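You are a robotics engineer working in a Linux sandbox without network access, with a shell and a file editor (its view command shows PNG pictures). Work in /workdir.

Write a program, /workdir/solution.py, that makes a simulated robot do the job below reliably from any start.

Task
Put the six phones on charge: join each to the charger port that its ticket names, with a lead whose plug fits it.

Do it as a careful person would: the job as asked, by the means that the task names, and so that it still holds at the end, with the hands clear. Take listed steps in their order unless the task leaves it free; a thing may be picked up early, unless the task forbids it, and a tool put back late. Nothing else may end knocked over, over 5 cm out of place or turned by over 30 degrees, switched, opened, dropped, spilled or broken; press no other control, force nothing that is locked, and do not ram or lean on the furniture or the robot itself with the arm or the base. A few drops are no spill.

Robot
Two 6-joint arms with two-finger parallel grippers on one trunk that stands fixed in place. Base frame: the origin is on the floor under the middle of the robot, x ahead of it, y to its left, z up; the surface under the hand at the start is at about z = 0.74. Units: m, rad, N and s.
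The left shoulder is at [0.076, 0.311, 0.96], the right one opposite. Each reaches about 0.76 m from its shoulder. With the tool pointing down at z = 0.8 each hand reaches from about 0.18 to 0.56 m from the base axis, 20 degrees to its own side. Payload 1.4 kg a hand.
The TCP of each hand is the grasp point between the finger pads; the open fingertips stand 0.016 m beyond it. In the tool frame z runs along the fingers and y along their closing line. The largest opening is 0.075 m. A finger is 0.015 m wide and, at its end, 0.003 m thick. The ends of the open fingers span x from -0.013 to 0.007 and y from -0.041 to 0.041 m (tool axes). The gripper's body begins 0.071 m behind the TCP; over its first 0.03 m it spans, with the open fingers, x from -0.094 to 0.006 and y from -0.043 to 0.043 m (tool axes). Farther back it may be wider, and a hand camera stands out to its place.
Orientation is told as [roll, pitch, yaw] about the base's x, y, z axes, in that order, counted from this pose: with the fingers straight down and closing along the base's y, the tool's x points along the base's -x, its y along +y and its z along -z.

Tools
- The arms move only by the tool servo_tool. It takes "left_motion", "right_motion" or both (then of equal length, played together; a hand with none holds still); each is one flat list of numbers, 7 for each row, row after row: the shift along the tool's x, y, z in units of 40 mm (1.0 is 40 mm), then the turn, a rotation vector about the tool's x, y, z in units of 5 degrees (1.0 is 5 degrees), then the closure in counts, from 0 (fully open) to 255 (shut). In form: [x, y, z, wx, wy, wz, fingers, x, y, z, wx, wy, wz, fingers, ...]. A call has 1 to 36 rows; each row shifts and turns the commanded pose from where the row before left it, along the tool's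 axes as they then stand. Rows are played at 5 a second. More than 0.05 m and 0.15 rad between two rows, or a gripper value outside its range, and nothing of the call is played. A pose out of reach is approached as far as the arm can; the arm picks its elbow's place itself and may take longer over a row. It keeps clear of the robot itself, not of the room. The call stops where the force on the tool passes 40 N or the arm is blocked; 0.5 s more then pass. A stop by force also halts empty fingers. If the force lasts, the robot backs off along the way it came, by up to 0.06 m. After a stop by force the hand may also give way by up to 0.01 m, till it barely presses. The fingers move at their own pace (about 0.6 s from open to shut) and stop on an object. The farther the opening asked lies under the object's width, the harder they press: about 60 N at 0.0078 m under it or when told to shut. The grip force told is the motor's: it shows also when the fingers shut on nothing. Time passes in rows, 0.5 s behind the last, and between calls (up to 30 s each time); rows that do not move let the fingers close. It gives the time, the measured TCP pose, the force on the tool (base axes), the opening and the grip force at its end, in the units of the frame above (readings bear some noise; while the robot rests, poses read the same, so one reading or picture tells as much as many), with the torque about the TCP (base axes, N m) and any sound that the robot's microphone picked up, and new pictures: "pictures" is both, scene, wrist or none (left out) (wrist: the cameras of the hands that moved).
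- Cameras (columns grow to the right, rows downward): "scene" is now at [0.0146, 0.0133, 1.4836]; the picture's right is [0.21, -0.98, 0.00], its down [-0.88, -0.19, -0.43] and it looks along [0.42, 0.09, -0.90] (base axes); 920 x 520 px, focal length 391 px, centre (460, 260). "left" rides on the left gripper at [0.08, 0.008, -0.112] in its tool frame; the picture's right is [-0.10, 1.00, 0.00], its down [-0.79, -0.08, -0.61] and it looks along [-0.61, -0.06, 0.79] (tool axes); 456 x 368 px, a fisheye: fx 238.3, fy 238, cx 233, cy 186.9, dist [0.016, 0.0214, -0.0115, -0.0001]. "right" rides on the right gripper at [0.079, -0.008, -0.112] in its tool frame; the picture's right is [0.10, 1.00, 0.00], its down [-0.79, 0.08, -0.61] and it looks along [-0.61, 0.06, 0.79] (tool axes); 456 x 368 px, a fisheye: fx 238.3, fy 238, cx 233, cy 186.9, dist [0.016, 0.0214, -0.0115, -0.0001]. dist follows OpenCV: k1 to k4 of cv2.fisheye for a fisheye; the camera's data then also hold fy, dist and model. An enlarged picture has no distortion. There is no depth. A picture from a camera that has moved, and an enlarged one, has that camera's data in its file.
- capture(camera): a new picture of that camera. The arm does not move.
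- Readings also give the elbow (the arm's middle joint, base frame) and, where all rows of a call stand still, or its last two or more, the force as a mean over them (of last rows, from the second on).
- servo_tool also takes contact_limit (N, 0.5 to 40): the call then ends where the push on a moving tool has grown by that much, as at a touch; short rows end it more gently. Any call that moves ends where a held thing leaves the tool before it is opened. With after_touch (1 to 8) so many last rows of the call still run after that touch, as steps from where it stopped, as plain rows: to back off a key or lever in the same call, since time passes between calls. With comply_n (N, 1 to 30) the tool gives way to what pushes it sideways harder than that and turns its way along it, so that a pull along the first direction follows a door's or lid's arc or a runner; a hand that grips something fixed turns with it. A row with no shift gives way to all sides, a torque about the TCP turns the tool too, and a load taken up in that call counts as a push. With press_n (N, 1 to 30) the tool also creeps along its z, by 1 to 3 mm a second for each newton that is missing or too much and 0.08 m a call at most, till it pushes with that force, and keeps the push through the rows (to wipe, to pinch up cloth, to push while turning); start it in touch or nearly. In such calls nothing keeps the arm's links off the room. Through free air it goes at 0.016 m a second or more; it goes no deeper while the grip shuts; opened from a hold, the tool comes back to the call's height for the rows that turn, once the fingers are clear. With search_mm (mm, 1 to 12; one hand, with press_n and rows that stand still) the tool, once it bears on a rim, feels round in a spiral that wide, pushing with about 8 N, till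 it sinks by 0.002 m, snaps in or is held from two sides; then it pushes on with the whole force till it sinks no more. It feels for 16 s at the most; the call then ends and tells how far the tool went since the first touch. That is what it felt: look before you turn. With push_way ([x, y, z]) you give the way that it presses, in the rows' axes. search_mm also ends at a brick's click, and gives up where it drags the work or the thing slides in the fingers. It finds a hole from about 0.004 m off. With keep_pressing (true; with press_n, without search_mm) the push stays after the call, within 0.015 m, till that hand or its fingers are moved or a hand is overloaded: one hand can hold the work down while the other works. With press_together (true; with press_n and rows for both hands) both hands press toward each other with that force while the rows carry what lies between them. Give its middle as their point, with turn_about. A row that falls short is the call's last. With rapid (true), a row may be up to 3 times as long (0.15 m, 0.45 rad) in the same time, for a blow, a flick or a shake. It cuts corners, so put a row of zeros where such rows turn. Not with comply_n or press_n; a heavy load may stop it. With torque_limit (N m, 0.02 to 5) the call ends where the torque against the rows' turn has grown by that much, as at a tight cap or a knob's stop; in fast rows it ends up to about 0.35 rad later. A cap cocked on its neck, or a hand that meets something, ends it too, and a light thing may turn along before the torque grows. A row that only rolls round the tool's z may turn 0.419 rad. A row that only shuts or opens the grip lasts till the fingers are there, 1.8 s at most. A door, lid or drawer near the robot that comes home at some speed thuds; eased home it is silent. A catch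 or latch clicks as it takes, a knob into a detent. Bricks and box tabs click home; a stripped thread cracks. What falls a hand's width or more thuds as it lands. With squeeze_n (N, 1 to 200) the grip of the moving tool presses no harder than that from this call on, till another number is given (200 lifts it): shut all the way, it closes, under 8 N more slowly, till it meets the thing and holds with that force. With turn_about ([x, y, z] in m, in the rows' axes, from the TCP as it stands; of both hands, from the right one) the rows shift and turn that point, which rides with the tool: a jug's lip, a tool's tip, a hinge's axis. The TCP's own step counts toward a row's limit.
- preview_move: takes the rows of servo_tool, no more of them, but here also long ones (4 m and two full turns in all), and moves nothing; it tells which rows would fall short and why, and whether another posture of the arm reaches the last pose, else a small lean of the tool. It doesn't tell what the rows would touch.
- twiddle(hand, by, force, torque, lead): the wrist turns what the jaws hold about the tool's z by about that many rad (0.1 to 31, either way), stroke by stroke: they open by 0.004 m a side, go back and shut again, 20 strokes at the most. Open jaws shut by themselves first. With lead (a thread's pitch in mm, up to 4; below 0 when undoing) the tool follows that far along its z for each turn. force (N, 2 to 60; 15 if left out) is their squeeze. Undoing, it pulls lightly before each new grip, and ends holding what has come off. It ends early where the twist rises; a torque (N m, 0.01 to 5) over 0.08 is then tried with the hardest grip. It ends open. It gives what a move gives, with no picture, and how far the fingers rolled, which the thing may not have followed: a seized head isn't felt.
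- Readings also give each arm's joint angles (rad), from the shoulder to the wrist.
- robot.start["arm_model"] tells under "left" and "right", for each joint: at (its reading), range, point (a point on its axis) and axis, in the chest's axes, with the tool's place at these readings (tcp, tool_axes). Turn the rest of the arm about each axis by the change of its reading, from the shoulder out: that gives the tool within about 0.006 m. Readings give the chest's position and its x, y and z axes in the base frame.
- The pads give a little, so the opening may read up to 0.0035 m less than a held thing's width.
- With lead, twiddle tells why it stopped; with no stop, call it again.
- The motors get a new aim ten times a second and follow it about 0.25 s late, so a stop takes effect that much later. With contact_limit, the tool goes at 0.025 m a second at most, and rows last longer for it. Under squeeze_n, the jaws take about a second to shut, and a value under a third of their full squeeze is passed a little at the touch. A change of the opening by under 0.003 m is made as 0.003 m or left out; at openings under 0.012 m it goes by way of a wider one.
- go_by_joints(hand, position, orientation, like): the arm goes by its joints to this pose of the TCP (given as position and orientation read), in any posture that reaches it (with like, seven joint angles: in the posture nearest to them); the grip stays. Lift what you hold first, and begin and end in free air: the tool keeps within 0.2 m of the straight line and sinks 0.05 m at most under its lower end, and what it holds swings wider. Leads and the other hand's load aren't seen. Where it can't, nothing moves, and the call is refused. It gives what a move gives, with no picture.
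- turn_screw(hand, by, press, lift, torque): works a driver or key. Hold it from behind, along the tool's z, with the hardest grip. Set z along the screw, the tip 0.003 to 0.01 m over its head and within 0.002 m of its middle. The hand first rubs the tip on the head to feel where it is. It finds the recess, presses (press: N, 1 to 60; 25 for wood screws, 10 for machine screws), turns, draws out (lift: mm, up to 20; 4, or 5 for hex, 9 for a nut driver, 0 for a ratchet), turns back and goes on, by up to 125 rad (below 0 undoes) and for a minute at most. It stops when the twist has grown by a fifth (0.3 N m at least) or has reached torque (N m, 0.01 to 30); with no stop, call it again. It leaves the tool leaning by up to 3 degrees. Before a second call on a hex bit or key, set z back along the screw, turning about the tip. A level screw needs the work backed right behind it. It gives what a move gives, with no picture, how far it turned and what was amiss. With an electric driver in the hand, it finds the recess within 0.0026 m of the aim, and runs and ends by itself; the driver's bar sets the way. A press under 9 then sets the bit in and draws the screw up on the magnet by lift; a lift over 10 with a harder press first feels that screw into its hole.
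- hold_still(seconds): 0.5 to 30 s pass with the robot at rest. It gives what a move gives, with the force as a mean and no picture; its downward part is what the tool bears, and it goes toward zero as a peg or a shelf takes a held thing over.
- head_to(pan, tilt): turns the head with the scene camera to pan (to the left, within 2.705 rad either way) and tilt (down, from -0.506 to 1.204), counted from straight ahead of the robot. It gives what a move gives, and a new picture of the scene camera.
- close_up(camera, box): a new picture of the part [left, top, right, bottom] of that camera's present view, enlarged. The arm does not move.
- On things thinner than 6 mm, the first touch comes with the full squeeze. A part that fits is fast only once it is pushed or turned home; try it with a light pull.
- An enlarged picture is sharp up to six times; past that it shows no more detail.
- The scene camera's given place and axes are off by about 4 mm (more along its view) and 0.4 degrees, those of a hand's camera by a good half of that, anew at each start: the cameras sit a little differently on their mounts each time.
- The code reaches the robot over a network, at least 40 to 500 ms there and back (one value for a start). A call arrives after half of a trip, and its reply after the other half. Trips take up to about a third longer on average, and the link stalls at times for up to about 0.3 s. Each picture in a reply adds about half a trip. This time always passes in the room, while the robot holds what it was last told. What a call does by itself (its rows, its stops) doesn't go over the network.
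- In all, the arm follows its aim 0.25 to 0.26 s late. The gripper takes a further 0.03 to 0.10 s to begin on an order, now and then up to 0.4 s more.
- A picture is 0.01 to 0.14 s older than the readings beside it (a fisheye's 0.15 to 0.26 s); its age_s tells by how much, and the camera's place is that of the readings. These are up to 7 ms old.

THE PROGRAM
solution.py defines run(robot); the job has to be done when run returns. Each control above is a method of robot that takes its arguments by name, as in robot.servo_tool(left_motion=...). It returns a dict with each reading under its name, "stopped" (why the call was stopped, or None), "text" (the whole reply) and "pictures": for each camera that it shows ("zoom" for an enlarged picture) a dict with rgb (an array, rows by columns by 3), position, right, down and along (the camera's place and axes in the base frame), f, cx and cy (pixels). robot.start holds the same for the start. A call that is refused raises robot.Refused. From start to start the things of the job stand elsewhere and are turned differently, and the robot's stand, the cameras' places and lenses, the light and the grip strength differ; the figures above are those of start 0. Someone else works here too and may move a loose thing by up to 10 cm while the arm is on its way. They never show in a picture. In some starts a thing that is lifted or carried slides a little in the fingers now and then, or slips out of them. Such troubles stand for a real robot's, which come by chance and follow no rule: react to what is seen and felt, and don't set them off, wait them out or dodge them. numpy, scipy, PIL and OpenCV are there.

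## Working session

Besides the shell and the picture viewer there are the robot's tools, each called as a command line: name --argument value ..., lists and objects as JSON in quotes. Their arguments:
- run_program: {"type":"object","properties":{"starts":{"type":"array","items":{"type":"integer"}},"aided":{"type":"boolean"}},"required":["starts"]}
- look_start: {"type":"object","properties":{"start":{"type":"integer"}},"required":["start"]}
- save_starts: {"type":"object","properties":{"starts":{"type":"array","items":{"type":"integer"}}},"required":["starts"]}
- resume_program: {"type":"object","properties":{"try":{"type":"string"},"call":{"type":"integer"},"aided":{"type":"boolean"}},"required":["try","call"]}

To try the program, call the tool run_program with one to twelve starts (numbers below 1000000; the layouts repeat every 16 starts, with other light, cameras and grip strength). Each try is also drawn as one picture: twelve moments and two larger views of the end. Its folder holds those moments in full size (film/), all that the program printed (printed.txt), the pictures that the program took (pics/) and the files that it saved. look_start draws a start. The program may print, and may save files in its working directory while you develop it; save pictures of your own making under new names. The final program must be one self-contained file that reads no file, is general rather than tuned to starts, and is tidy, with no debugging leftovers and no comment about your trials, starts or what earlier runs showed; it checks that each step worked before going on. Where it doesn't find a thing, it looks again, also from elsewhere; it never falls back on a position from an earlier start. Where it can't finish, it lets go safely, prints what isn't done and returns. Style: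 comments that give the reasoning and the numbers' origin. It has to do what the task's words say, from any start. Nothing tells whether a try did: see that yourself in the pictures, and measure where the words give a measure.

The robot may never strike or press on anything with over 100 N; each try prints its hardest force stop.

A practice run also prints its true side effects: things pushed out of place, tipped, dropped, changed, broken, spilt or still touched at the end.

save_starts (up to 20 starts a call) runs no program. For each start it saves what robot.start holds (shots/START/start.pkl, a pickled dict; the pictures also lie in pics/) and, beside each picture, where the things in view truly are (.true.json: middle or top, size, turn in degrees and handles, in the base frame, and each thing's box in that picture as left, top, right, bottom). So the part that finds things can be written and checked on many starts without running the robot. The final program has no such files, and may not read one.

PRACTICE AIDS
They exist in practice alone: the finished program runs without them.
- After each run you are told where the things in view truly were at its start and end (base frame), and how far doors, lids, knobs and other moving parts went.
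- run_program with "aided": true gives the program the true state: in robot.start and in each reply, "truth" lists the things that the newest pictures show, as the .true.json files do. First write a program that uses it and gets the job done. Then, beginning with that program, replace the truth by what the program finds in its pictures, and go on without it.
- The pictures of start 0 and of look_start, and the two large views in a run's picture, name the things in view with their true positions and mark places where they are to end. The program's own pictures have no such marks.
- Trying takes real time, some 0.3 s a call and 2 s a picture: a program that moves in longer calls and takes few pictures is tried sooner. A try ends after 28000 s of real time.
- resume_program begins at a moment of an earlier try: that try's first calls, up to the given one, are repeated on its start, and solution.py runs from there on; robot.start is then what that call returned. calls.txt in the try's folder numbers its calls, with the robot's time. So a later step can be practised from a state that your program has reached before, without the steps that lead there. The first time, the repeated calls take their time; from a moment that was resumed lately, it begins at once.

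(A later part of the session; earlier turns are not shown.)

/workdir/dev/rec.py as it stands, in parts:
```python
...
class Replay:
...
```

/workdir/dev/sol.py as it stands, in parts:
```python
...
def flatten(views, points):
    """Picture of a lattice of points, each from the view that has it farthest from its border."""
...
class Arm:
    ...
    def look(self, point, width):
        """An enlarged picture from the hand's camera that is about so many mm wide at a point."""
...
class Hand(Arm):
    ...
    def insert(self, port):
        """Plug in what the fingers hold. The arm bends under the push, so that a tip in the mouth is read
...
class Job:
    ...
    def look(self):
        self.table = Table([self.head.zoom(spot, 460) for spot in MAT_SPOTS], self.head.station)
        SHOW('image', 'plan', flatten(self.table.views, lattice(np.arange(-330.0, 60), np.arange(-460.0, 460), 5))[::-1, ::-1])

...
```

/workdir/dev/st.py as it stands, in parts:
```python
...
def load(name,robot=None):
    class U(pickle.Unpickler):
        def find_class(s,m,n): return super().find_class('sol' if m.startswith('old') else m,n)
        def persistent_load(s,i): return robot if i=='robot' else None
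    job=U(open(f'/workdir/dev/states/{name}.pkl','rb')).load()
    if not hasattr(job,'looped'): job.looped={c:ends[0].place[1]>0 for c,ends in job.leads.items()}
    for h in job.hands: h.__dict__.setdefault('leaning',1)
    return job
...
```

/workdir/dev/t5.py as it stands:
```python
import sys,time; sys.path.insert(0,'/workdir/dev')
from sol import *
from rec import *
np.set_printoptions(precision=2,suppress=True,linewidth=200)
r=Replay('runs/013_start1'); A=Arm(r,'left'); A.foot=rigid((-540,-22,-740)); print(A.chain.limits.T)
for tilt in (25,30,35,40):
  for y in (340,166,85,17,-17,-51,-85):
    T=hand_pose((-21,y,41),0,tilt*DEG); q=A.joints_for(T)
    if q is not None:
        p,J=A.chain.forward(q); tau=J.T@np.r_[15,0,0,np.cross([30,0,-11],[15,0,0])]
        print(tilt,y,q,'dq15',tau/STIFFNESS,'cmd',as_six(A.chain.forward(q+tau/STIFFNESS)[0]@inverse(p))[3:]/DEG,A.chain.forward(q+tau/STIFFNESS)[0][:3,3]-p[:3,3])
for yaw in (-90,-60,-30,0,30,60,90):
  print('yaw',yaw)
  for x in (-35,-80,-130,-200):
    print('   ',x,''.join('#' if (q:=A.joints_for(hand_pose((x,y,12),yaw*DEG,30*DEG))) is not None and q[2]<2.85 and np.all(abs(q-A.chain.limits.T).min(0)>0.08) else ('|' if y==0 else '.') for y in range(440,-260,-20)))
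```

```bash
cd /workdir && cat src/e_arm.py
```

```text
# ---------------------------------------------------------------- the arms

JOINTS = [0, 1, 3, 4, 5, 6]  # the third entry of the readings is no joint
FINGERS_DOWN = np.diag([-1.0, 1, -1])
# How far friction and sag leave each joint behind its command, going up and going down (rad).
LAG_UP = np.array([0.0065, 0.019, 0.011, 0.017, 0.012, 0.009])
LAG_DOWN = np.array([0.005, 0.027, 0.014, 0.014, 0.012, 0.008])
STIFFNESS = 1000 * np.array([80, 80, 80, 10, 10, 10.0])  # of the joints' servos, measured (N mm/rad)
FULL_OPENING = 75.0
FINGERTIP = np.array([5.8, 0, 16.0])  # the fingers end at their rear edge (tool frame)
# A finger is a wedge with a flat back at x = 6.5: its front edge and its thickness at four levels of z.
FINGER = np.array([(1, 3.6, 16), (-22, 8.5, -3), (-30, 13, -14), (-85, 45, -70)])
# What sets the true hand off the read one: the joints' zeros and scales, their play, the arm's foot
# and the camera's mount. The spreads add up to the millimetres and degrees that the task states.
ZERO, SCALE, PLAY, FOOT, MOUNT = (slice(k, k + 6) for k in range(0, 30, 6))
ERROR_SPREAD = np.r_[np.array([0.6, 0.9, 0.9, 2.2, 2.0, 3.0]) * DEG, [0.015] * 6, [0.002] * 3, [0.003] * 3,
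                     [7.0] * 3, [1.0 * DEG] * 3, [2.3] * 3, [0.25 * DEG] * 3]
MIDDLE_POSTURE = np.array([0, 0.9, 1.6, 0.5, 1.57, 0])


def hand_pose(point, yaw, tilt):
    """A tool pose with the fingers tilted forward from straight down, then turned about the vertical."""
    return rigid(point) @ turned(Z, yaw) @ turned(Y, -tilt) @ rigid(turn=FINGERS_DOWN)


def clearance(tool, opening, points):
    """How far points stay outside the two fingers and the gap between them."""
    x, y, z = carry(inverse(tool), points).T
    front, thick = (np.interp(-z, -FINGER[:, 2], FINGER[:, k]) for k in (0, 1))
    return np.max([front - x, x - 6.5, np.abs(y) - opening / 2 - thick, z - 16], axis=0).min(initial=np.inf)


class Chain:
    """An arm's kinematics in the base frame, as its readings have them."""

    def __init__(self, start, side):
        model = start["arm_model"][side]
        chest = rigid(1000 * np.array(start["chest position"]),
                      Rotation.from_matrix(np.transpose(start["chest axes"])).as_matrix())
        axes = np.array(model["axis"])[JOINTS] @ chest[:3, :3].T
        self.axes = axes / np.linalg.norm(axes, axis=1, keepdims=True)
        self.points = carry(chest, 1000 * np.array(model["point"])[JOINTS])
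        self.rest = np.array(model["at"])[JOINTS]
        self.limits = np.array(model["range"])[JOINTS]
        self.tool = chest @ rigid(1000 * np.array(model["tcp"]),
                                  Rotation.from_matrix(np.transpose(model["tool_axes"])).as_matrix())

    def forward(self, joints):
        """The tool's pose and its Jacobian."""
        pose, axes, points = np.eye(4), [], []
        turns = Rotation.from_rotvec(self.axes * (joints - self.rest)[:, None]).as_matrix()
        for axis, point, turn in zip(self.axes, self.points, turns):
            axes.append(pose[:3, :3] @ axis)
            points.append(carry(pose, point))
            pose = pose @ rigid(point - turn @ point, turn)
        pose = pose @ self.tool
        return pose, np.vstack([np.cross(axes, pose[:3, 3] - np.array(points)).T, np.transpose(axes)])

    def solve(self, goal, joints):
        """The joints nearest to the given ones that put the tool at the goal, or None."""
        for _ in range(25):
            pose, jacobian = self.forward(joints)
            error = np.r_[goal[:3, 3] - pose[:3, 3], as_six(goal @ inverse(pose))[3:]]
            step = np.linalg.lstsq(jacobian, error, rcond=None)[0]
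            if np.abs(step).max() < 1e-6:
                return joints
            joints = np.clip(joints + step * min(1, 0.4 / np.abs(step).max()), *self.limits.T)
        return None


class Arm:
    """One arm, moved in the station frame. A Kalman filter learns from every picture of the station
    how the true hand differs from the read one; moves lead the goal by the joints' known lag."""

    def __init__(self, robot, side):
        self.robot, self.side = robot, side
        self.sign = 1 if side == "left" else -1
        self.chain = Chain(robot.start, side)
        self.foot = np.eye(4)  # the base frame in the station frame
        self.forget()
        self.joints = self.chain.rest
        self.heard = Counter()
        self.read(robot.start)
        self.command = self.reading
        self.closure = 0.0
        self.lens = robot.start["pictures"][side]
        self.mount = inverse(self.reading) @ camera_pose(self.lens)

    def forget(self):
        self.errors, self.doubt = np.zeros(30), np.diag(ERROR_SPREAD ** 2)

    def read(self, reply):
        turn = Rotation.from_euler("xyz", reply[self.side + "_orientation"]).as_matrix() @ FINGERS_DOWN
        self.opening, self.squeeze = 1000 * reply[self.side + "_grip_width"], reply[self.side + "_grasp_force"]
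        self.heard.update(sound for sound in ("snap", "pop") if sound in str(reply.get("heard")))
        if reply.get("heard"): DBG('heard', reply["heard"])
        self.follow(rigid(1000 * np.array(reply[self.side + "_position"]), turn),
                    np.array(reply[self.side + "_joint angles"])[JOINTS])

    def follow(self, reading, roughly):
        self.reading = reading
        joints = self.chain.solve(reading, roughly)  # the pose is told more finely than the angles
        joints = roughly if joints is None else joints
        # What a picture showed of a joint's play fades as that joint moves on.
        fade = np.ones(30)
        fade[PLAY] = np.exp(-np.abs(joints - self.joints) / 0.015)
        self.errors = self.errors * fade
        self.doubt = self.doubt * np.outer(fade, fade) + np.diag((1 - fade ** 2) * ERROR_SPREAD ** 2)
        self.joints = joints

    def base(self, errors):
        shoulder = self.chain.points[0]
        return self.foot @ rigid(shoulder) @ motion(errors[FOOT]) @ rigid(-shoulder)

    def true_pose(self, errors):
        joints = self.joints + errors[ZERO] + errors[PLAY] + errors[SCALE] * (self.joints - MIDDLE_POSTURE)
        return self.base(errors) @ self.chain.forward(joints)[0]

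    @property
    def pose(self):
        return self.true_pose(self.errors)

    def joints_for(self, goal, near=None):
        """The readings at which the true tool is at a goal, or None if it is out of reach."""
        errors = self.errors
        joints = self.chain.solve(inverse(self.base(errors)) @ goal, MIDDLE_POSTURE if near is None else near)
        if joints is None:
            return None
        return (joints - errors[ZERO] - errors[PLAY] + errors[SCALE] * MIDDLE_POSTURE) / (1 + errors[SCALE])

    def reaches(self, goal, bend=0.5):
        """Whether the goal leaves every joint room to correct and to push, and the elbow bent by so much."""
        joints = self.joints_for(goal)
        return joints is not None and joints[2] > bend and np.abs(joints - self.chain.limits.T).min() > 0.12

    def play(self, commands, hold=1):
        """Run through commanded poses (base frame). Returns whether no stop ended it."""
        rows = []
        for command in commands:
            six = as_six(inverse(self.command) @ command)
            count = int(max(np.linalg.norm(six[:3]) / 48, np.linalg.norm(six[3:]) / 0.145)) + 1  # a row's limits
            for k in range(count, 0, -1):
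                following = between(self.command, command, 1 / k)
                six = as_six(inverse(self.command) @ following)
                rows.append([*(six[:3] / 40), *(six[3:] / (5 * DEG)), self.closure])
                self.command = following
        rows += [[0] * 6 + [self.closure]] * hold
        for k in range(0, len(rows), 36):
            motion_rows = np.ravel(rows[k:k + 36]).astype(float).tolist()
            reply = self.robot.servo_tool(**{self.side + "_motion": motion_rows})
            self.read(reply)
            if reply["stopped"]:
                DBG('stopped:', reply["stopped"])
                self.command = self.reading  # a stop drops what was commanded
                return False
        return True

    def lead(self, joints, travel):
        """The joint commands that leave the arm at `joints` after this travel."""
        way = np.clip(travel / 0.003, -1, 1)
        return joints + (LAG_UP - LAG_DOWN) / 2 + way * (LAG_UP + LAG_DOWN) / 2

    def move(self, *goals, speed=30.0, hold=3):
        """Take the true tool through the goals along straight lines, at about so many mm a row.
        It slows down towards the end, as the links ring after a sudden stop."""
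        commands, pose, joints = [], self.pose, self.joints
        for goal in goals:
            six = as_six(inverse(pose) @ goal)
            count = int(max(np.linalg.norm(six[:3]) / speed, np.linalg.norm(six[3:]) / 0.11)) + 1
            parts = np.arange(1, count + 1) / count
            if goal is goals[-1]:
                parts = np.r_[parts[:-1], 1 - np.array([0.5, 0.2, 0.05, 0]) / count]
            for part, share in zip(parts, np.diff(parts, prepend=0)):
                following = self.joints_for(between(pose, goal, part), joints)
                if following is None:
                    raise Setback("out of reach")
                commands.append(self.chain.forward(self.lead(following, (following - joints) / share))[0])
                joints = following
            pose = goal
        if not self.play(commands, hold):
            raise Setback("the arm was stopped")

    def press(self, goals, point, forces, towards=None, hold=0):
        """Lean on something at a point of the tool with one force after the other, at one goal or at one
        for each. Each joint is commanded past the goal by what its soft servo needs for its share of the
        force, and by its lag on the way from the present pose to the goal, or on to another pose."""
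        commands = []
        for goal, force in zip(np.broadcast_to(goals, (len(forces), 4, 4)), forces):
            joints, aim = (self.joints_for(pose, self.joints) for pose in (goal, goal if towards is None else towards))
            if joints is None or aim is None:
                raise Setback("out of reach")
            pose, jacobian = self.chain.forward(joints)
            load = force @ self.foot[:3, :3]
            torques = np.r_[load, np.cross(pose[:3, :3] @ point, load)] @ jacobian
            commands.append(self.chain.forward(self.lead(joints, aim - self.joints) + torques / STIFFNESS)[0])
        return self.play(commands, hold)

    def grip(self, opening):
        self.closure = float(np.clip(255 * (1 - opening / FULL_OPENING), 0, 255))
        self.play([], hold=2)

    def jump(self, pose):
        """Go to a pose in free air (base frame). Unlike rows, this sets the command outright."""
        angles = Rotation.from_matrix(pose[:3, :3] @ FINGERS_DOWN).as_euler("xyz")
        joints = self.chain.solve(pose, MIDDLE_POSTURE)
        joints = self.joints if joints is None else joints
        try:
            reply = self.robot.go_by_joints(hand=self.side, position=(pose[:3, 3] / 1000).tolist(),
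                                            orientation=angles.tolist(), like=np.insert(joints, 2, 0).tolist())
        except self.robot.Refused:
            DBG('NOTE refused')
            self.play([pose], hold=2)
            return
        self.read(reply)
        if reply["stopped"]: DBG('stopped:', reply["stopped"])
        self.command = self.reading if reply["stopped"] else pose

    def park(self):
        """High and to the side, where the head camera sees past the arm."""
        self.jump(hand_pose((250, 500 * self.sign, 1000), 0, 0))

    def camera(self, errors):
        return self.true_pose(errors) @ self.mount @ motion(errors[MOUNT])

    def look(self, point, width):
        """An enlarged picture from the hand's camera that is about so many mm wide at a point."""
        seen = carry(inverse(self.camera(self.errors)), point)
        lens, size = self.lens, np.array(self.lens["rgb"].shape[1::-1])
        angle = np.arctan2(np.linalg.norm(seen[:2]), seen[2])
        radius = lens["f"] * angle * (1 + np.dot(lens["dist"], angle ** np.arange(2, 10, 2)))
        middle = (lens["cx"], lens["cy"]) + radius * seen[:2] / np.linalg.norm(seen[:2])
        half = np.clip(lens["f"] * np.arctan(width / 2 / np.linalg.norm(seen)), size[0] / 12, size[1] / 2)
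        middle = np.clip(middle, half, size - half)
        reply = self.robot.close_up(camera=self.side, box=[int(v) for v in np.r_[middle - half, middle + half]])
        view = View(reply["pictures"]["zoom"])
        self.follow(view.told @ inverse(self.mount), self.joints)
        view.pose = self.camera(self.errors)
        return view

    def fingers(self, spare=0.5):
        """Convex solids that hold the two fingers, with so many mm to spare (station frame)."""
        pose, solids = self.pose, []
        for sign in (1, -1):
            levels = [corners((front, 6.5), sign * (self.opening / 2 + np.array([0.5 - spare, thick + spare])), [z])
                      for front, thick, z in FINGER + np.outer((1, 0, 0, 0), Z * spare)]
            solids += [carry(pose, np.vstack(levels[k:k + 2])) for k in range(3)]
        return solids

    def locate(self, view, station, hidden=(), least=25, least_share=0.55):
        """Correct the arm's model by the station's edges in a picture just taken, if enough of them fit."""
        before = self.camera(self.errors)
        slopes = np.transpose([as_six(self.camera(self.errors + step) @ inverse(before)) / 1e-5
                               for step in 1e-5 * np.eye(30)])
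        doubt = slopes @ self.doubt @ slopes.T
        spare = 0.5 if self.doubt[MOUNT, MOUNT][0, 0] < 1 else 4  # wider till the camera's mount is known
        left, count, share = station.locate(view, doubt, self.fingers(spare) + list(hidden))
        good = count >= least and share > least_share
        if good:
            gain = self.doubt @ slopes.T @ np.linalg.inv(doubt)
            for _ in range(3):  # the first corrections are too large to be linear
                self.errors = self.errors + gain @ as_six(view.pose @ inverse(self.camera(self.errors)))
            self.doubt = self.doubt - gain @ (doubt - left) @ gain.T
        view.pose = self.camera(self.errors)
        SHOW('locate', self, view, station, hidden, before, doubt, count, share)
        return good

    def find_fingertips(self, view):
        """Correct the camera's mount by where the dark fingertips end before a light ground."""
        misses, slopes = [], []
        for sign in (1, -1):
            tip = FINGERTIP + Y * sign * (self.opening / 2 + 2.15)
            down = np.cross(Y, tip - self.mount[:3, 3])
            down /= np.linalg.norm(down)
            grid = lattice(np.arange(-14, 9, 0.1), np.arange(-11, 11, 0.1), 0)
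            points = tip + grid[..., :1] * down + grid[..., 1:2] * Y
            grey = flatten([view], carry(self.pose, points)).mean(2)
            dark = cv2.morphologyEx((grey < np.percentile(grey, [3, 70]).mean()).astype(np.uint8),
                                    cv2.MORPH_OPEN, np.ones((12, 12)))
            labels, _ = ndimage.label(dark)
            if not labels[0].any():
                return False
            rows, columns = np.nonzero(labels == np.bincount(labels[0])[1:].argmax() + 1)
            end = columns[rows > rows.max() - 10]
            SHOW('image', 'tip', np.dstack([grey] * 3) + 40 * (labels > 0)[..., None] * X)
            if rows.max() > len(grey) - 10 or not 20 < np.ptp(end) < 60:  # the end is 3 mm thick
                return False
            found = points[rows.max(), int(end.mean())]
            for way in (down, Y):
                across = np.cross(np.cross(tip - self.mount[:3, 3], way), tip - self.mount[:3, 3])
                across /= np.linalg.norm(across)
                misses.append(across @ (tip - found))
                lever, across = carry(inverse(self.mount), tip), across @ self.mount[:3, :3]
                slopes.append(np.r_[np.zeros(MOUNT.start), across, np.cross(lever, across)])
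        slopes = np.array(slopes)
        gain = self.doubt @ slopes.T @ np.linalg.inv(slopes @ self.doubt @ slopes.T + 0.15 ** 2 * np.eye(4))
        self.errors, self.doubt = self.errors + gain @ misses, self.doubt - gain @ slopes @ self.doubt
        DBG('tips', self.side, np.array(misses), 'mount', self.errors[MOUNT][:3], self.errors[MOUNT][3:] / DEG)
        return True
```

```bash
cd /workdir && cat src/g_hand.py
```

```text
# ---------------------------------------------------------------- handling a plug

CLEAR = 110.0    # height of the TCP on its way across the table
CARRY = 70.0     # and with a plug, so as to lift little of the lead
SPARE = 14.0     # the fingers come down open by this much more than what they are to take
CORD = 4.0       # a cord's thickness
LOOK = 13.0      # at this height the fingertips are just over the plugs on the mat
PLOUGH = 5.0     # at this height the fingertips pass over a cord on the mat, where lower down they would drag it
RUB = 3.5        # N, the push under which the tip is rubbed over a port
JAB = 7.0        # N more after each stroke, so that a tip which has caught goes in before it is rubbed out again
HOME = 21.0      # N, the push that seats every kind of plug; from about 26 N the arm counts as blocked
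# The pads fix a plug sideways. The mat gives its height and pitch at the grasp, but it may slide later.
AT_GRASP = spread((4, 0.3, 1.2), (3, 3, 1.5))
AFTER_CARRYING = spread((3, 0.3, 2.5), (3, 5, 1.5))


def swung(pose, point, turn):
    """A pose turned about a point."""
    return rigid(point) @ turn @ rigid(-point) @ pose


def raised(pose, height):
    return rigid(Z * (height - pose[2, 3])) @ pose


class Hand(Arm):
    """An arm at work: picks a plug off the mat, keeps track of how it sits, and plugs it in."""

    def __init__(self, robot, side):
        super().__init__(robot, side)
        self.station = None
        self.eye = None      # where the head camera is
        self.mat = None      # the mat's colour in this hand's camera
        self.plug = None     # what the fingers hold, its pose in the camera's frame
        self.grasped = None  # that pose as it was at the grasp
        self.leaning = 1     # the side to which a plug was last leant over

    def calibrate(self, head):
        """Look at the station from all round, so that the filter learns the arm's errors. The first look takes
        in a phone, as the charger's row of ports fits just as well when it is shifted by one."""
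        def sees_station(place, yaw, aim, width=240):
            self.move(hand_pose(mirror * place, self.sign * yaw * DEG, TILT))
            return self.locate(self.look(mirror * (10, aim, 35), width), self.station, least_share=0.8)

        def sees_fingertips(place):
            if not sees_station(place, 0, 0):
                return False
            view = self.look(carry(self.pose, (0, 0, 10)), 110)
            self.locate(view, self.station)
            return self.find_fingertips(view)

        self.station, self.foot, self.eye = head.station, head.correction, head.overview.pose[:3, 3]
        mirror = np.array([1, self.sign, 1])
        for y in (125, 200, 90, 260):
            self.forget()
            self.move(hand_pose(mirror * (-150, 200, 130), 0, TILT), hold=0)
            if (sees_station((-120, y, 80), 0, y, 300)
                    and any(sees_fingertips(place) for place in ((-50, 0, 56), (-44, 17, 54), (-52, 34, 60)))
                    and sees_station((-60, 250, 60), 0, 250)
                    and sees_station((-140, 200, 60), -35, 60)
                    and sees_station((-130, 60, 60), 35, 170)):
                break
        else:
            raise Setback(f"the {self.side} hand's camera does not find the station")
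        # The mat is what is grey under the hand; leads cover a good part of it.
        view = self.look(mirror * (10, 170, 35), 240)
        level = self.pose @ rigid(turn=FINGERS_DOWN) @ turned(Y, TILT)
        under = carry(level, lattice(np.arange(80), np.arange(-60, 60), 0))
        colours = flatten([view], under * (1, 1, 0)).reshape(-1, 3)
        colours = colours[colours.any(1)]
        tint = np.abs(colours @ OPPONENTS) / colours.mean(1)
        self.mat = np.median(colours[tint <= max(0.2, np.percentile(tint, 20))], axis=0)
        DBG('mat', self.mat)

    def can_grasp(self, tool):
        return all(self.reaches(raised(tool, height)) for height in (15, CARRY))

    def can_serve(self, port):
        return self.reaches(grasp_pose(rigid(port.place + (-18, 0, -4))))

    def hover(self, goal, opening, height):
        """Come from the side to a height above a pose, and take the bearings there."""
        self.park()
        self.closure = 255 * (1 - opening / FULL_OPENING)
        self.move(raised(goal, CLEAR), raised(goal, height))
        ahead = carry(goal, FINGERTIP) * (1, 1, 0) + (50, 0, 30)
        self.locate(self.look(ahead, 260), self.station)

    def find(self, plug, error, maybe_propped=False):
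        """Correct a plug's pose, which may be off by some mm, with the hand's camera. The head camera
        takes it to lie flat, but other cords may prop up all of it, or its tail, along that line of sight."""
        view = self.look(plug.middle, 70)
        sight = (self.eye - plug.middle) @ plug.pose[:3, :3] / (self.eye - plug.middle)[2]
        ways = block_diag([sight], [np.cross(sight, X) / plug.shape.length, X * DEG])

        def fit(*propped):  # mm of the whole, mm more of the tail, degrees of roll
            doubt = spread((error, error, 1.2), (3, 3, 5)) + any(propped) * ways.T @ np.diag([2, 3, 10]) ** 2 @ ways
            pose, _, share = fit_plug(view, self.mat, plug.colour, plug.kind, plug.pose @ motion(propped @ ways), doubt,
                                      (2 * error, 1.3 * error, 0.7 * error, 1, 0.6), self.fingers())
            return share - 0.12 * any(propped), pose

        fits = [fit(0, 0, 0)]
        if maybe_propped and fits[0][0] < 0.7:
            fits += [fit(whole, tail, roll) for whole, tail, roll in product((0, 4, 9), (-4, 0, 6, 12), (0, -20, 20))
                     if whole + tail >= 0]
            if max(share for share, _ in fits) < 0.55 and plug.kind != "pin":  # it may have rolled on its side
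                fits += [fit(whole, tail, roll) for whole, tail, roll in product((3, 8), (0, 6), (-50, 50, 90))]
        share, pose = max(fits, key=lambda pair: pair[0])
        DBG('see', plug, 'share %.2f' % share, as_six(inverse(plug.pose) @ pose) / np.r_[1, 1, 1, [DEG] * 3], 'first %.2f' % fits[0][0])
        SHOW('seen', view, pose, plug)
        if share < 0.35:
            raise Setback(f"the {plug} is not where it was seen")
        plug.pose = pose

    def land(self, goal):
        """Bring the fingertips down. Where they are to be on the mat, touching it gets their height right."""
        if carry(goal, FINGERTIP)[2] > 1:
            DBG('NOTE propped', carry(goal, FINGERTIP)[2].round(1))
            self.move(goal, speed=8)
        else:
            self.move(rigid(-2 * Z) @ goal, speed=8, hold=0)
            self.press(rigid(-2 * Z) @ goal, FINGERTIP, [-2 * Z], hold=2)
        DBG('down', as_six(inverse(goal) @ self.pose) / np.r_[1, 1, 1, [DEG] * 3], 'z', carry(self.pose, FINGERTIP)[2])

    def pick(self, plug, landing, slide, wary):
        """Take a plug off the mat. To get past other cords the fingers may land so far ahead of their
        place and plough to it, and then slide the plug back by so much before they lift it."""
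        self.hover(plug.grasp(landing), plug.shape.width + SPARE, 52)
        self.find(plug, 3, maybe_propped=True)
        self.move(rigid(LOOK * Z) @ plug.grasp(landing))
        self.find(plug, 1.5)
        self.move(rigid(LOOK * Z) @ plug.grasp(landing))
        if landing:
            self.move(rigid(PLOUGH * Z) @ plug.grasp(landing), rigid(PLOUGH * Z) @ plug.grasp(), speed=8)
            self.find(plug, 3)
        self.land(plug.grasp())
        self.close_on(plug)
        self.lift(slide, wary)

    def reseat(self, plug, port):
        """Take a plug that may have come loose in its port, and push it home again. It is not
        pulled out first, as that would drag the phone along. Returns whether it snapped in."""
        plug.pose = rigid(port.place + X * min(plug.pose[0, 3], 0))
        goal = plug.grasp()
        self.hover(goal, plug.shape.width + 9, CARRY)  # the neighbours leave no more room
        self.move(rigid(12 * Z) @ goal)
        self.locate(self.look(port.place, 230), self.station)
        self.move(rigid(12 * Z) @ goal, goal, speed=5)
        self.close_on(plug)
        snapped = self.drive_home(port, (0, 3))
        self.let_go()
        return snapped

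    def close_on(self, plug):
        shape = plug.shape
        self.grip(0)
        DBG('grip', self.opening)
        # A plug that has rolled on its side is taken all the same: laid down elsewhere, it rolls back.
        if not shape.height - 3 < self.opening < shape.width + 0.5:
            raise Setback(f"the fingers closed on something else than the {plug}")
        # The pads centre the plug and turn it into line with them; the fingertips are level with its underside.
        hand = self.pose
        spot = carry(hand, carry(inverse(hand), plug.middle) * (1, 0, 1))
        on_mat = plug.footing()[2, 3] == 0
        spot[2] = carry(hand, FINGERTIP)[2] + shape.height / 2 + on_mat * abs(plug.pitch) * shape.length / 2
        yaw = np.arctan2(-hand[0, 1], hand[1, 1])
        lying = rigid(spot) @ turned(Z, yaw) @ turned(Y, plug.pitch) @ rigid(-shape.middle)
        self.plug = Plug(plug.colour, plug.kind, inverse(self.camera(self.errors)) @ lying)
        self.grasped = self.plug.pose

    def on_its_side(self):
        return self.opening < self.plug.shape.width - 2.6  # the pads give by about a millimetre

    def carries_cord(self, view, *stretches):
        """Whether another lead shows on each of these stretches of the held plug's top (shares of its length)."""
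        shape, areas = self.plug.shape, []
        for stretch in stretches:
            top = corners(-shape.length * np.array(stretch), (0.7 - shape.width / 2, shape.width / 2 - 0.7), [shape.height / 2])
            areas.append(strange_area(view, self.mat, self.plug.colour, carry(self.held(), top), self.fingers()))
        DBG('strange', np.round(areas))
        return min(areas) > 6 and not self.on_its_side()  # a cord makes up 10 square mm or more, shade up to 4

    def lift(self, slide, wary):
        """Slide the plug back by so much and lift it. A cord that lies along it between the fingers, or stays
        on its nose, would be pulled out of its port; a wary hand then lets the plug go again."""
        pose, rear, front = self.pose, (0.72, 0.4), (0.4, 0)
        caught = self.carries_cord(self.measure(AT_GRASP), rear, front) and wary
        self.grasped = self.plug.pose
        if not caught:
            way = [rigid(PLOUGH * Z - slide * np.cross(pose[:3, 1], Z)) @ pose] if slide else []
            pose = way[0] if slide else pose
            self.move(*way, rigid(15 * Z) @ pose, speed=12)
            caught = self.carries_cord(self.measure(AFTER_CARRYING), front) and wary
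        if caught:
            reason = f"a cord is caught on the {self.plug}"
            self.move(pose, speed=10, hold=0)
            self.let_go()
            raise Setback(reason)
        self.move(raised(pose, CARRY), speed=20, hold=0)

    def tow(self, footing, shift):
        """Take a cord at a place and draw it along the mat, so that its plug trails after it."""
        goal = grasp_pose(footing)
        self.hover(goal, CORD + SPARE, 52)
        self.move(rigid(LOOK * Z) @ goal)
        self.land(goal)
        self.grip(CORD - 2)
        DBG('NOTE tow grip', self.opening, self.squeeze)
        try:
            if not 1 < self.squeeze < 11:  # one cord is held with 4 to 9 N
                raise Setback("the fingers did not close on one cord")
            pose = rigid(PLOUGH * Z) @ self.pose
            self.move(pose, rigid(shift) @ pose, speed=10)
        finally:
            self.grip(CORD + SPARE)

    def held(self):
        """The held plug's pose in the station frame."""
        return self.camera(self.errors) @ self.plug.pose

    def holding_at(self, pose):
        """The tool pose that puts the held plug at a pose."""
        return pose @ inverse(self.held()) @ self.pose

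    def measure(self, doubt):
        """Find how the plug sits in the fingers, and return the picture. A knock may have tipped it or the cord's
        twist rolled it. A pin plug is round to the touch and may sit at any roll, which doesn't matter."""
        plug, shape = self.plug, self.plug.shape
        view = self.look(carry(self.held(), shape.middle), 45)
        guess = view.pose @ self.grasped

        def fit(roll, pitch):
            start = guess @ swung(turned(X, roll * DEG), -GRIP_AT * shape.length * X, turned(Y, pitch * DEG))
            wider = doubt + spread(0, (8 * bool(roll), 0, 0))
            pose, _, share = fit_plug(view, self.mat, plug.colour, plug.kind, start, wider,
                                      (4, 2.5, 1.5, 0.8, 0.5, 0.5), self.fingers(0.1), shaded=True)
            return share - 0.1 * bool(pitch or roll and plug.kind != "pin"), pose

        rolls = (0, -22, 22, 45) if plug.kind == "pin" else (0, -12, 12, -24, 24)
        fits = [fit(roll, 0) for roll in rolls[:4 if plug.kind == "pin" else 1]]
        if max(share for share, _ in fits) < 0.75:
            fits += [fit(roll, pitch) for roll, pitch in product(rolls, (0, -10, 10, 20))]
        plug.quality, pose = max(fits, key=lambda pair: pair[0])
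        DBG('in hand share %.2f' % plug.quality, as_six(inverse(guess) @ pose) / np.r_[1, 1, 1, [DEG] * 3], 'first %.2f' % fits[0][0])
        SHOW('held', view, pose, plug)
        if plug.kind == "pin":
            pose = pose @ turned(X, -as_six(inverse(guess) @ pose)[3])
        plug.pose = inverse(view.pose) @ pose
        return view

    def tip(self, port):
        """Where the held plug's tip is, counted from a port's mouth."""
        return carry(self.held(), self.plug.shape.tip * X) - port.place

    def sight(self, port, width):
        """Take the bearings at a port, from what shows past the held plug. Returns whether the station is in place."""
        shape = self.plug.shape
        view = self.look(port.place if width > 100 else carry(self.held(), (-5, 0, 3)), width)
        both = np.array([-1, 1])
        body = corners((-shape.length - 15, 1), both * (shape.width / 2 + 1), both * (shape.height / 2 + 0.3))
        return self.locate(view, self.station, [carry(self.held(), solid) for solid in (body, shape.metal)], least=7)

    def at_port(self, port, x, y=0.0, z=0.0):
        """The tool pose that holds the plug straight with its tip so far from a port's mouth."""
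        return self.holding_at(rigid(port.place + (x - self.plug.shape.tip, y, z)))

    def lean(self, goal, forces, towards=None):
        """Press with the held plug's tip."""
        point = carry(inverse(self.pose) @ self.held(), self.plug.shape.tip * X)
        return self.press(goal, point, forces, towards)

    def scrub(self, port, half_width, top):
        """Rub the tip up the face in a zigzag under a light push, till it is read at a height. It is
        tapered, so that it drops into the mouth where it passes within a millimetre, and then stays there."""
        forward, sideways, upwards, high = RUB, {1: 0.8, -1: -0.8}, 0.0, 0
        for count, z in enumerate(np.arange(-2.6, top + 3, 0.6)):
            side = (-1) ** count
            y, force = side * half_width, np.array([forward, sideways[side], upwards])
            forces = force + np.outer((0, 0, 0.5, 1, 1, 0.5, 0), JAB * X)
            if not self.lean(self.at_port(port, 0.5, y, z), forces, self.at_port(port, 0.5, y, z + 1.5)):
                return
            tip = self.tip(port)
            DBG('scrub %.1f %.1f' % (y, z), tip, force)
            # The forces make up for the tip's friction and for what the joints' lag is off by.
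            sideways[side] = np.clip(sideways[side] + 0.15 * (y - tip[1]), -2.5, 2.5)
            upwards = np.clip(upwards + 0.15 * (z - tip[2]), -2.5, 2.5)
            forward = min(forward + 0.8 * (tip[0] < -1), 2 * RUB)
            high += tip[2] > top and z > top - 1
            if tip[0] > 4.5 or high == 2:
                return

    def push(self, port, depth, force, rock=0):
        """Push along a port, or pull, and ease off again, all in one call: a pause under load counts as blocked.
        Meanwhile the plug may be rocked about the mouth by some degrees, which frees a tip that is wedged."""
        phases = np.pad(np.arange(16 if rock else 1) * np.pi / 4, (7, 3))
        shares = np.r_[np.linspace(1 / 6, 1, 7), np.ones(len(phases) - 10), 0.7, 0.35, 0.05]
        turns = rock * DEG * (np.outer(-np.sin(phases), Y) + np.outer(np.sin(phases / 2) / 2, Z))
        goals = [swung(self.at_port(port, depth), port.place, motion(np.r_[0, 0, 0, turn])) for turn in turns]
        self.lean(goals, np.outer(force * shares, X))
        DBG('pushed', force, rock, self.tip(port))

    def drive_home(self, port, rocks):
        """Push till the port's catch snaps, which is the proof that the plug is fast, or till it
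        shows that the tip is not in the mouth. Returns whether it snapped."""
        self.heard["snap"] = 0
        for count, rock in enumerate(rocks):
            self.push(port, self.plug.shape.tip - 2, HOME + count, rock)
            if self.heard["snap"] or self.tip(port)[0] < 3.5:
                break
        DBG('RESULT', self.plug, 'rock', rock, self.tip(port), bool(self.heard["snap"]))
        return bool(self.heard["snap"])

    def back_out(self, port):
        """Draw the tip straight out: rising with it still in would lift a phone out of its cradle."""
        for pull in (3, 6, 10, 15):
            if self.tip(port)[0] > 3.5:
                self.push(port, -2, -pull, 3)
        self.move(self.at_port(port, -15, 0, -1), speed=8)

    def present(self, port):
        """Hold the plug up short of its port, and check that it sits so that the hand can take it home."""
        shape = self.plug.shape
        y = self.sign * max(self.sign * port.place[1], -30)  # the far ports are at the end of the arm's reach
        self.move(hand_pose((-105, y, CARRY), 0, 15 * DEG))
        self.jump(self.command)
        if self.on_its_side():
            raise Setback(f"the {self.plug} is on its side or has slipped")
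        self.measure(AFTER_CARRYING)
        home = self.at_port(port, shape.tip)
        top = CHARGER_TOP if port in self.station.charger else PHONE_TOP
        face = lattice(0, np.arange(-20, 21) + port.place[1], top)
        DBG('room', clearance(home, self.opening, face), 'tilt', np.arcsin(home[0, 2]) / DEG, 'roll', np.arcsin(home[2, 1]) / DEG)
        # Tilted by more than 48 degrees, the hand has its camera down among the cords.
        if not (self.plug.quality > 0.3 and 15 * DEG < np.arcsin(home[0, 2]) < 48 * DEG
                and self.reaches(home, 0.3) and clearance(home, self.opening, face) > 0):
            raise Setback(f"the {self.plug} sits badly in the fingers")

    def insert(self, port):
        """Plug in what the fingers hold. The arm bends under the push, so that a tip in the mouth is read
        a little above it; each further attempt rubs a wider band, and up to another height."""
        usual = {"wide": 0.5, "small": 0.7, "pin": 1.5}[port.kind]
        for attempt, top in enumerate(usual + np.array([0, 1.3, -0.5, 2.5])):
            self.present(port)
            self.move(self.at_port(port, -35, 0, 15), self.at_port(port, -12, 0, 0))
            self.sight(port, 230)
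            self.move(self.at_port(port, -4, 1.5 * self.sign, -2.5), speed=6)
            seen = self.sight(port, 70)
            DBG('before', self.tip(port))
            self.move(self.at_port(port, -1, 0, -3), hold=0)
            self.scrub(port, 2.5 + 0.4 * attempt, top)
            if self.drive_home(port, (0, 3, 5, 7)):
                port.colour = self.plug.colour
                self.let_go()
                return
            self.back_out(port)
            if not seen and port in self.station.phones:  # a phone that rides on its cradle's posts is shoved back in
                DBG('NOTE shove')
                self.move(self.at_port(port, -20, 8, 7), speed=8)
                self.lean(self.at_port(port, 0, 8, 7), np.outer((1, 2, 3, 4, 5, 5, 3, 0), X))
                self.move(self.at_port(port, -20, 8, 7), speed=8)
        raise Setback(f"the {self.plug} does not go into {port.name}")

    def put_down(self, spots, headings=(0, -40, 40), run_up=0):
        """Lay the held plug on the mat, at the first spot and with the first heading that are within reach.
        A run-up along that heading makes its cord trail straight, so that it doesn't swing the plug round again.
        A plug that is on its side is leant over till it falls flat, to the left and the right by turns."""
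        self.leaning *= -1
        lean = self.on_its_side() * self.leaning
        back = rigid(-25 * X * (self.held()[0, 3] > -25)) @ self.pose  # it may stick in a port
        way = [back, raised(back, 18)] * bool(self.held()[2, 3] > 12)
        for spot, angle in product(spots, headings) if way else ():
            footing = rigid(spot + (2 + 3 * abs(lean)) * Z) @ turned(Z, angle * DEG)
            goal = grasp_pose(footing @ turned(X, 30 * DEG * lean))
            behind = rigid(-run_up * footing[:3, 0]) @ goal
            if self.can_grasp(goal) and self.can_grasp(behind):
                way = [back, raised(back, CARRY), raised(behind, CARRY), raised(behind, 35), raised(goal, 35), goal]
                break
        if way:
            self.move(*way, speed=20)
        self.let_go()

    def let_go(self):
        """Open no wider than needed, as the cradles' posts stand close by, and rise off the plug."""
        self.plug = None
        self.press(self.pose, FINGERTIP, [0 * X])
        self.grip(self.opening + 6)
        self.move(rigid((-5, 0, 30)) @ self.pose, speed=10, hold=0)

    def withdraw(self):
        """Get clear with empty fingers, from wherever the hand is."""
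        self.plug = None
        if self.closure == 255:
            self.grip(self.opening + 6)
        self.play([rigid(Z * max(0, CLEAR - self.pose[2, 3]) - 10 * X) @ self.command], hold=0)
        self.grip(40)  # wide enough to drop a cord that clings
        self.park()
```

```bash
cd /workdir && cat /tmp/t5.py; cat dev/st.py; cat dev/resume.py; cat dev/ed.py; ls runs | tail -30 | tr '\n' ' '; df -h . | tail -1
```

```text
import sys; sys.path.insert(0,'/workdir/dev')
import st,sol,rec,numpy as np,cv2
from sol import *
sol.DBG=lambda *a:None; sol.SHOW=lambda *a:None
R=rec.Replay('runs/038_start62'); job=st.load('036s62_494',R); ims=[]
for n in (32,45,61,77,97,157):
    R.n=n; job.look(); T=job.table
    print(n,[(*map(int,p.middle[:2]),int(heading(p.pose)/DEG),round(float(p.quality),2)) for p in T.sightings('black','pin')])
    im=flatten(T.views,T.PLAN)[200:,560:860]; m=T.masks['black'][200:,560:860]
    ims.append(np.vstack([im[::-1,::-1,::-1]*1.5,np.dstack([m[::-1,::-1]*255]*3)]))
cv2.imwrite('v/a.png',np.hstack(ims).clip(0,255).astype(np.uint8))
"""Load a saved job state into the current module."""
import sys,pickle; sys.path.insert(0,'/workdir/dev')
import sol, numpy as np
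def load(name,robot=None):
    class U(pickle.Unpickler):
        def find_class(s,m,n): return super().find_class('sol' if m.startswith('old') else m,n)
        def persistent_load(s,i): return robot if i=='robot' else None
    job=U(open(f'/workdir/dev/states/{name}.pkl','rb')).load()
    if not hasattr(job,'looped'): job.looped={c:ends[0].place[1]>0 for c,ends in job.leads.items()}
    for h in job.hands: h.__dict__.setdefault('leaning',1)
    return job
def seen(name):
    """The job with the table as the next look showed it."""
    import rec
    run,n=name.split('_'); R=rec.Replay('/workdir/runs/'+run.replace('s','_start')); R.n=int(n)
    job=load(name,R); job.look(); job.check_ports(); return job
import sys,time,glob,re; sys.path.insert(0,'/workdir/dev')
import sol,st,dbg
from rec import Rec
def run(robot):
    t=robot.start['time']; names=open('/workdir/dev/resume.txt').read().split()
    def when(name):
        run,n=name.split('_')
        return next(float(l.split()[1]) for l in open('/workdir/runs/%s/calls.txt'%run.replace('s','_start')) if l.split()[:1]==[n])
    name=min(names,key=lambda name:abs(when(name)-t)); print(name,t,when(name))
    robot=Rec(robot); dbg.install(robot,log=open('log.txt','w')); job=st.load(name,robot); job.tries.clear(); job.letdowns.clear()
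    job.work(); sol.DBG('DONE',len(job.head.station.filled()))
def edit(p,*pairs):
    p='/workdir/src/'+p; s=open(p).read()
    for a,b in pairs:
        if isinstance(a,tuple):
            i=s.index(a[0]); j=s.index(a[1],i) if a[1] else len(s); s=s[:i]+b+s[j:]
        else:
            assert s.count(a)==1,(p,a,s.count(a)); s=s.replace(a,b)
    open(p,'w').write(s)
033_start25 034_start32 034_start34 034_start36 034_start38 035_start33 035_start35 035_start37 035_start39 035_start41 035_start42 035_start43 035_start44 035_start45 035_start46 035_start47 035_start56 036_start49 036_start51 036_start53 036_start55 036_start57 036_start58 036_start59 036_start60 036_start61 036_start62 037_start55 038_start62 039_start37 /dev/vda        252G   14G   68G  17% /
```

```bash
cd /workdir && cat dev/wrapper.py; cat dev/dump.py; cat dev/plans.py; cat dev/ev.py; ls dev/states | wc -l; du -sh dev/states runs
```

```text
import sys,time; sys.path.insert(0,'/workdir/dev')
import sol
from rec import Rec
import dbg
def run(robot):
    robot=Rec(robot); dbg.install(robot,log=open('log.txt','w')); t0=time.time()
    sol.run(robot)
    print('T %.0f'%(time.time()-t0))
"""usage: dump.py module run...  Replays runs; saves the job's state before each look and what each look showed."""
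import sys,pickle,importlib,os; sys.path.insert(0,'/workdir/dev')
import numpy as np, rec
M=importlib.import_module(sys.argv[1]); M.DBG=lambda *a:None; M.SHOW=lambda *a:None
class P(pickle.Pickler):
    def persistent_id(s,o):
        if isinstance(o,rec.Replay): return 'robot'
        if isinstance(o,M.Table): return 'none'
for run in sys.argv[2:]:
    R=rec.Replay(run); name=os.path.basename(run).replace('_start','s'); steps=[]
    class Job(M.Job): pass
    job=M.Job(R)
    try:
        job.prepare()
        while True:
            n=R.n
            keep=job.head.overview.rgb; job.head.overview.rgb=None
            with open(f'dev/states/{name}_{n}.pkl','wb') as f: P(f).dump(job)
            job.head.overview.rgb=keep
            job.look(); job.check_ports()
            st=dict(n=n,filled={p.name:p.colour for p in job.head.station.filled()},leads={c:[(p.name,p.kind,p.place[1]) for p in ps] for c,ps in job.leads.items()},cords={c:p.astype(np.float32) for c,p in job.table.cords.items()},plugs={},chosen=None); steps.append(st)
            if job.suspects:
                port=job.suspects.pop(); job.attempt(job.reseat,job.table.at_port(port,port.colour),port); continue
            plugs={port:plug for port,plug in job.loose_plugs().items() if job.tries[port]<M.TRIES}
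            if not plugs: break
            st['plugs']={port.name:(p.colour,p.kind,p.pose.copy(),p.quality,np.array([c[:2,3] for c in job.table.cord_behind(p)]),dict(job.table.lying_on(p))) for port,p in plugs.items()}
            port=job.next_port(plugs); st['chosen']=port.name
            job.attempt(job.connect,plugs[port],port)
    except SystemExit as e: print(name,e)
    pickle.dump(steps,open(f'dev/states/{name}_steps.pkl','wb')); print(name,len(steps),R.n,flush=True)
import sys,glob,cv2,numpy as np
# usage: plans.py cols run:n,n,n run:n ...   (plan pictures, cropped)
ims=[]
for a in sys.argv[2:]:
    run,ns=a.split(':'); d=glob.glob(f'/workdir/runs/{run.replace("s","_start")}')[0]
    fs=sorted(glob.glob(d+'/ov/*_plan.jpg')); num=[int(f.split('/')[-1][:4]) for f in fs]
    for n in map(int,ns.split(',')):
        k=max(i for i,m in enumerate(num) if m<=n); im=cv2.imread(fs[k])[20:340,30:-30].copy()
        cv2.putText(im,f'{run} {num[k]}',(5,310),0,.5,(0,255,255),1); ims.append(im)
c=int(sys.argv[1]); ims+=[ims[0]*0]*(-len(ims)%c)
cv2.imwrite('/workdir/v/a.png',np.vstack([np.hstack(ims[k:k+c]) for k in range(0,len(ims),c)]))
import sys,re
for run in sys.argv[1:]:
    print('==',run); cur=''
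    for line in open(run+'/log.txt'):
        m=re.match(r'\[(\d+)\] (\w+)(.*)',line)
        if not m:
            if line.strip() and not line.startswith((' ','[')): cur+='\n'+line.strip()[:150]
            continue
        n,k,r=m.groups()
        if k=='MOVE': cur+=f'\n[{n}]'+r.replace(' plug','').replace(' from the left','').replace('charger ','').replace(' land 0 slide 0 room 7','').replace("'",'')
        elif k=='RESULT': cur+=' '+('HIT' if 'True' in r else 'miss')+re.search(r'rock (\d)',r)[1].replace('0','')
        elif k=='heard' and 'snap' not in r: cur+=f' <{n}{r}>'
        elif k in('SETBACK','DONE','NOTE'): cur+=f' {k}[{n}]{r[:60]}'
        elif k=='stopped': cur+=f' STOP[{n}]'+('force' if 'force' in r else r[:70])
    print(cur[1:])
425
415M	dev/states
12G	runs
```

```bash
cd /workdir && grep -h SETBACK runs/03[56]_start*/log.txt | sed 's/^\[[0-9]*\] //' | sed -E 's/(charger port|phone) [0-9]( from the left)?/P/' | sort | uniq -c | sort -rn | head -40; python3 /tmp/t5.py
```

```text
     20 SETBACK neither the white wide plug nor its cord can be reached
     10 SETBACK the brown wide plug is not where it was seen
      3 SETBACK the teal small plug is not where it was seen
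      3 SETBACK the fingers closed on something else than the brown pin plug
      3 SETBACK the brown wide plug is on its side or has slipped
      2 SETBACK the black pin plug is not where it was seen
      1 SETBACK the white wide plug sits badly in the fingers
      1 SETBACK the teal wide plug sits badly in the fingers
      1 SETBACK the teal small plug does not go into P
      1 SETBACK the fingers closed on something else than the brown wide plug
      1 SETBACK the fingers closed on something else than the black pin plug
      1 SETBACK the brown wide plug sits badly in the fingers
      1 SETBACK the brown pin plug sits badly in the fingers
      1 SETBACK the brown pin plug does not go into P
      1 SETBACK the black wide plug is on its side or has slipped
      1 SETBACK the black pin plug sits badly in the fingers
      1 SETBACK out of reach
      1 SETBACK neither the pink small plug nor its cord can be reached
      1 SETBACK a cord is caught on the white wide plug
32 [(-131, 91, -55, 0.94), (-131, 91, -55, 0.94), (-138, 103, 117, 0.84), (-47, 99, -78, 0.81), (-49, 107, 104, 0.75), (-116, 191, 135, 0.45)]
45 [(-131, 91, -54, 0.89), (-131, 91, -54, 0.89), (-138, 102, 117, 0.8), (-49, 106, 104, 0.73), (-111, 190, 163, 0.68), (-97, 185, -28, 0.67)]
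61 [(-45, 113, 103, 0.83), (-65, 138, 122, 0.83), (-44, 93, -79, 0.8), (-44, 93, -79, 0.8), (-58, 127, -56, 0.74), (-118, 77, 128, 0.67)]
77 [(-145, 69, -112, 1.01), (-144, 31, -73, 0.83), (-144, 31, -73, 0.83), (-147, 42, 104, 0.81), (-147, 42, 104, 0.81), (-137, 18, -64, 0.77)]
97 [(-149, 39, -78, 0.89), (-151, 53, 99, 0.89), (-151, 49, 100, 0.86), (-116, 119, -166, 0.83), (-116, 119, -166, 0.83), (-149, 71, 94, 0.82)]
157 [(-65, 77, -91, 0.96), (-147, 26, -64, 0.92), (-153, 40, -80, 0.85), (-152, 66, -86, 0.85), (-153, 43, -79, 0.84), (-66, 96, 97, 0.83)]
```

View /workdir/v/a.png

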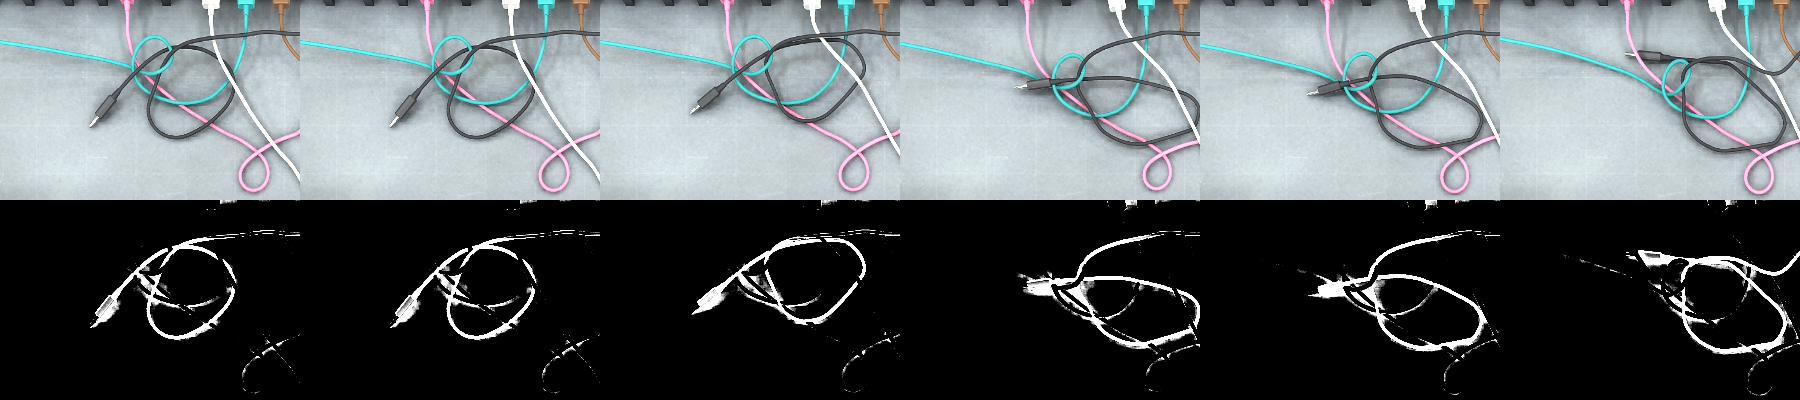

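```bash
cd /workdir && cat > /tmp/t6.py <<'E'
import sys; sys.path.insert(0,'/workdir/dev')
import st,sol,rec,numpy as np,cv2
from sol import *
sol.DBG=lambda *a:None; sol.SHOW=lambda *a:None
R=rec.Replay('runs/038_start62'); job=st.load('036s62_494',R); ims=[]
for n in (32,61,77,157):
    R.n=n; job.look(); T=job.table
    r=(flatten(T.views,T.PLAN)/T.mat).mean(2)[260:390,660:800][::-1,::-1]
    im=cv2.applyColorMap((np.clip((r-0.3)/0.7,0,1)*255).astype(np.uint8),cv2.COLORMAP_JET)
    ims.append(cv2.resize(im,None,fx=3,fy=3,interpolation=cv2.INTER_NEAREST))
bar=cv2.applyColorMap(np.tile(np.linspace(0,255,1680).astype(np.uint8),(20,1)),cv2.COLORMAP_JET)
for k in range(8): cv2.putText(bar,'%.1f'%(0.3+0.1*k),(min(k*240,1640),15),0,.5,(255,255,255))
cv2.imwrite('v/a.png',np.vstack([np.hstack(ims),bar]))
E
python3 /tmp/t6.py
```

```text
(no output)
```

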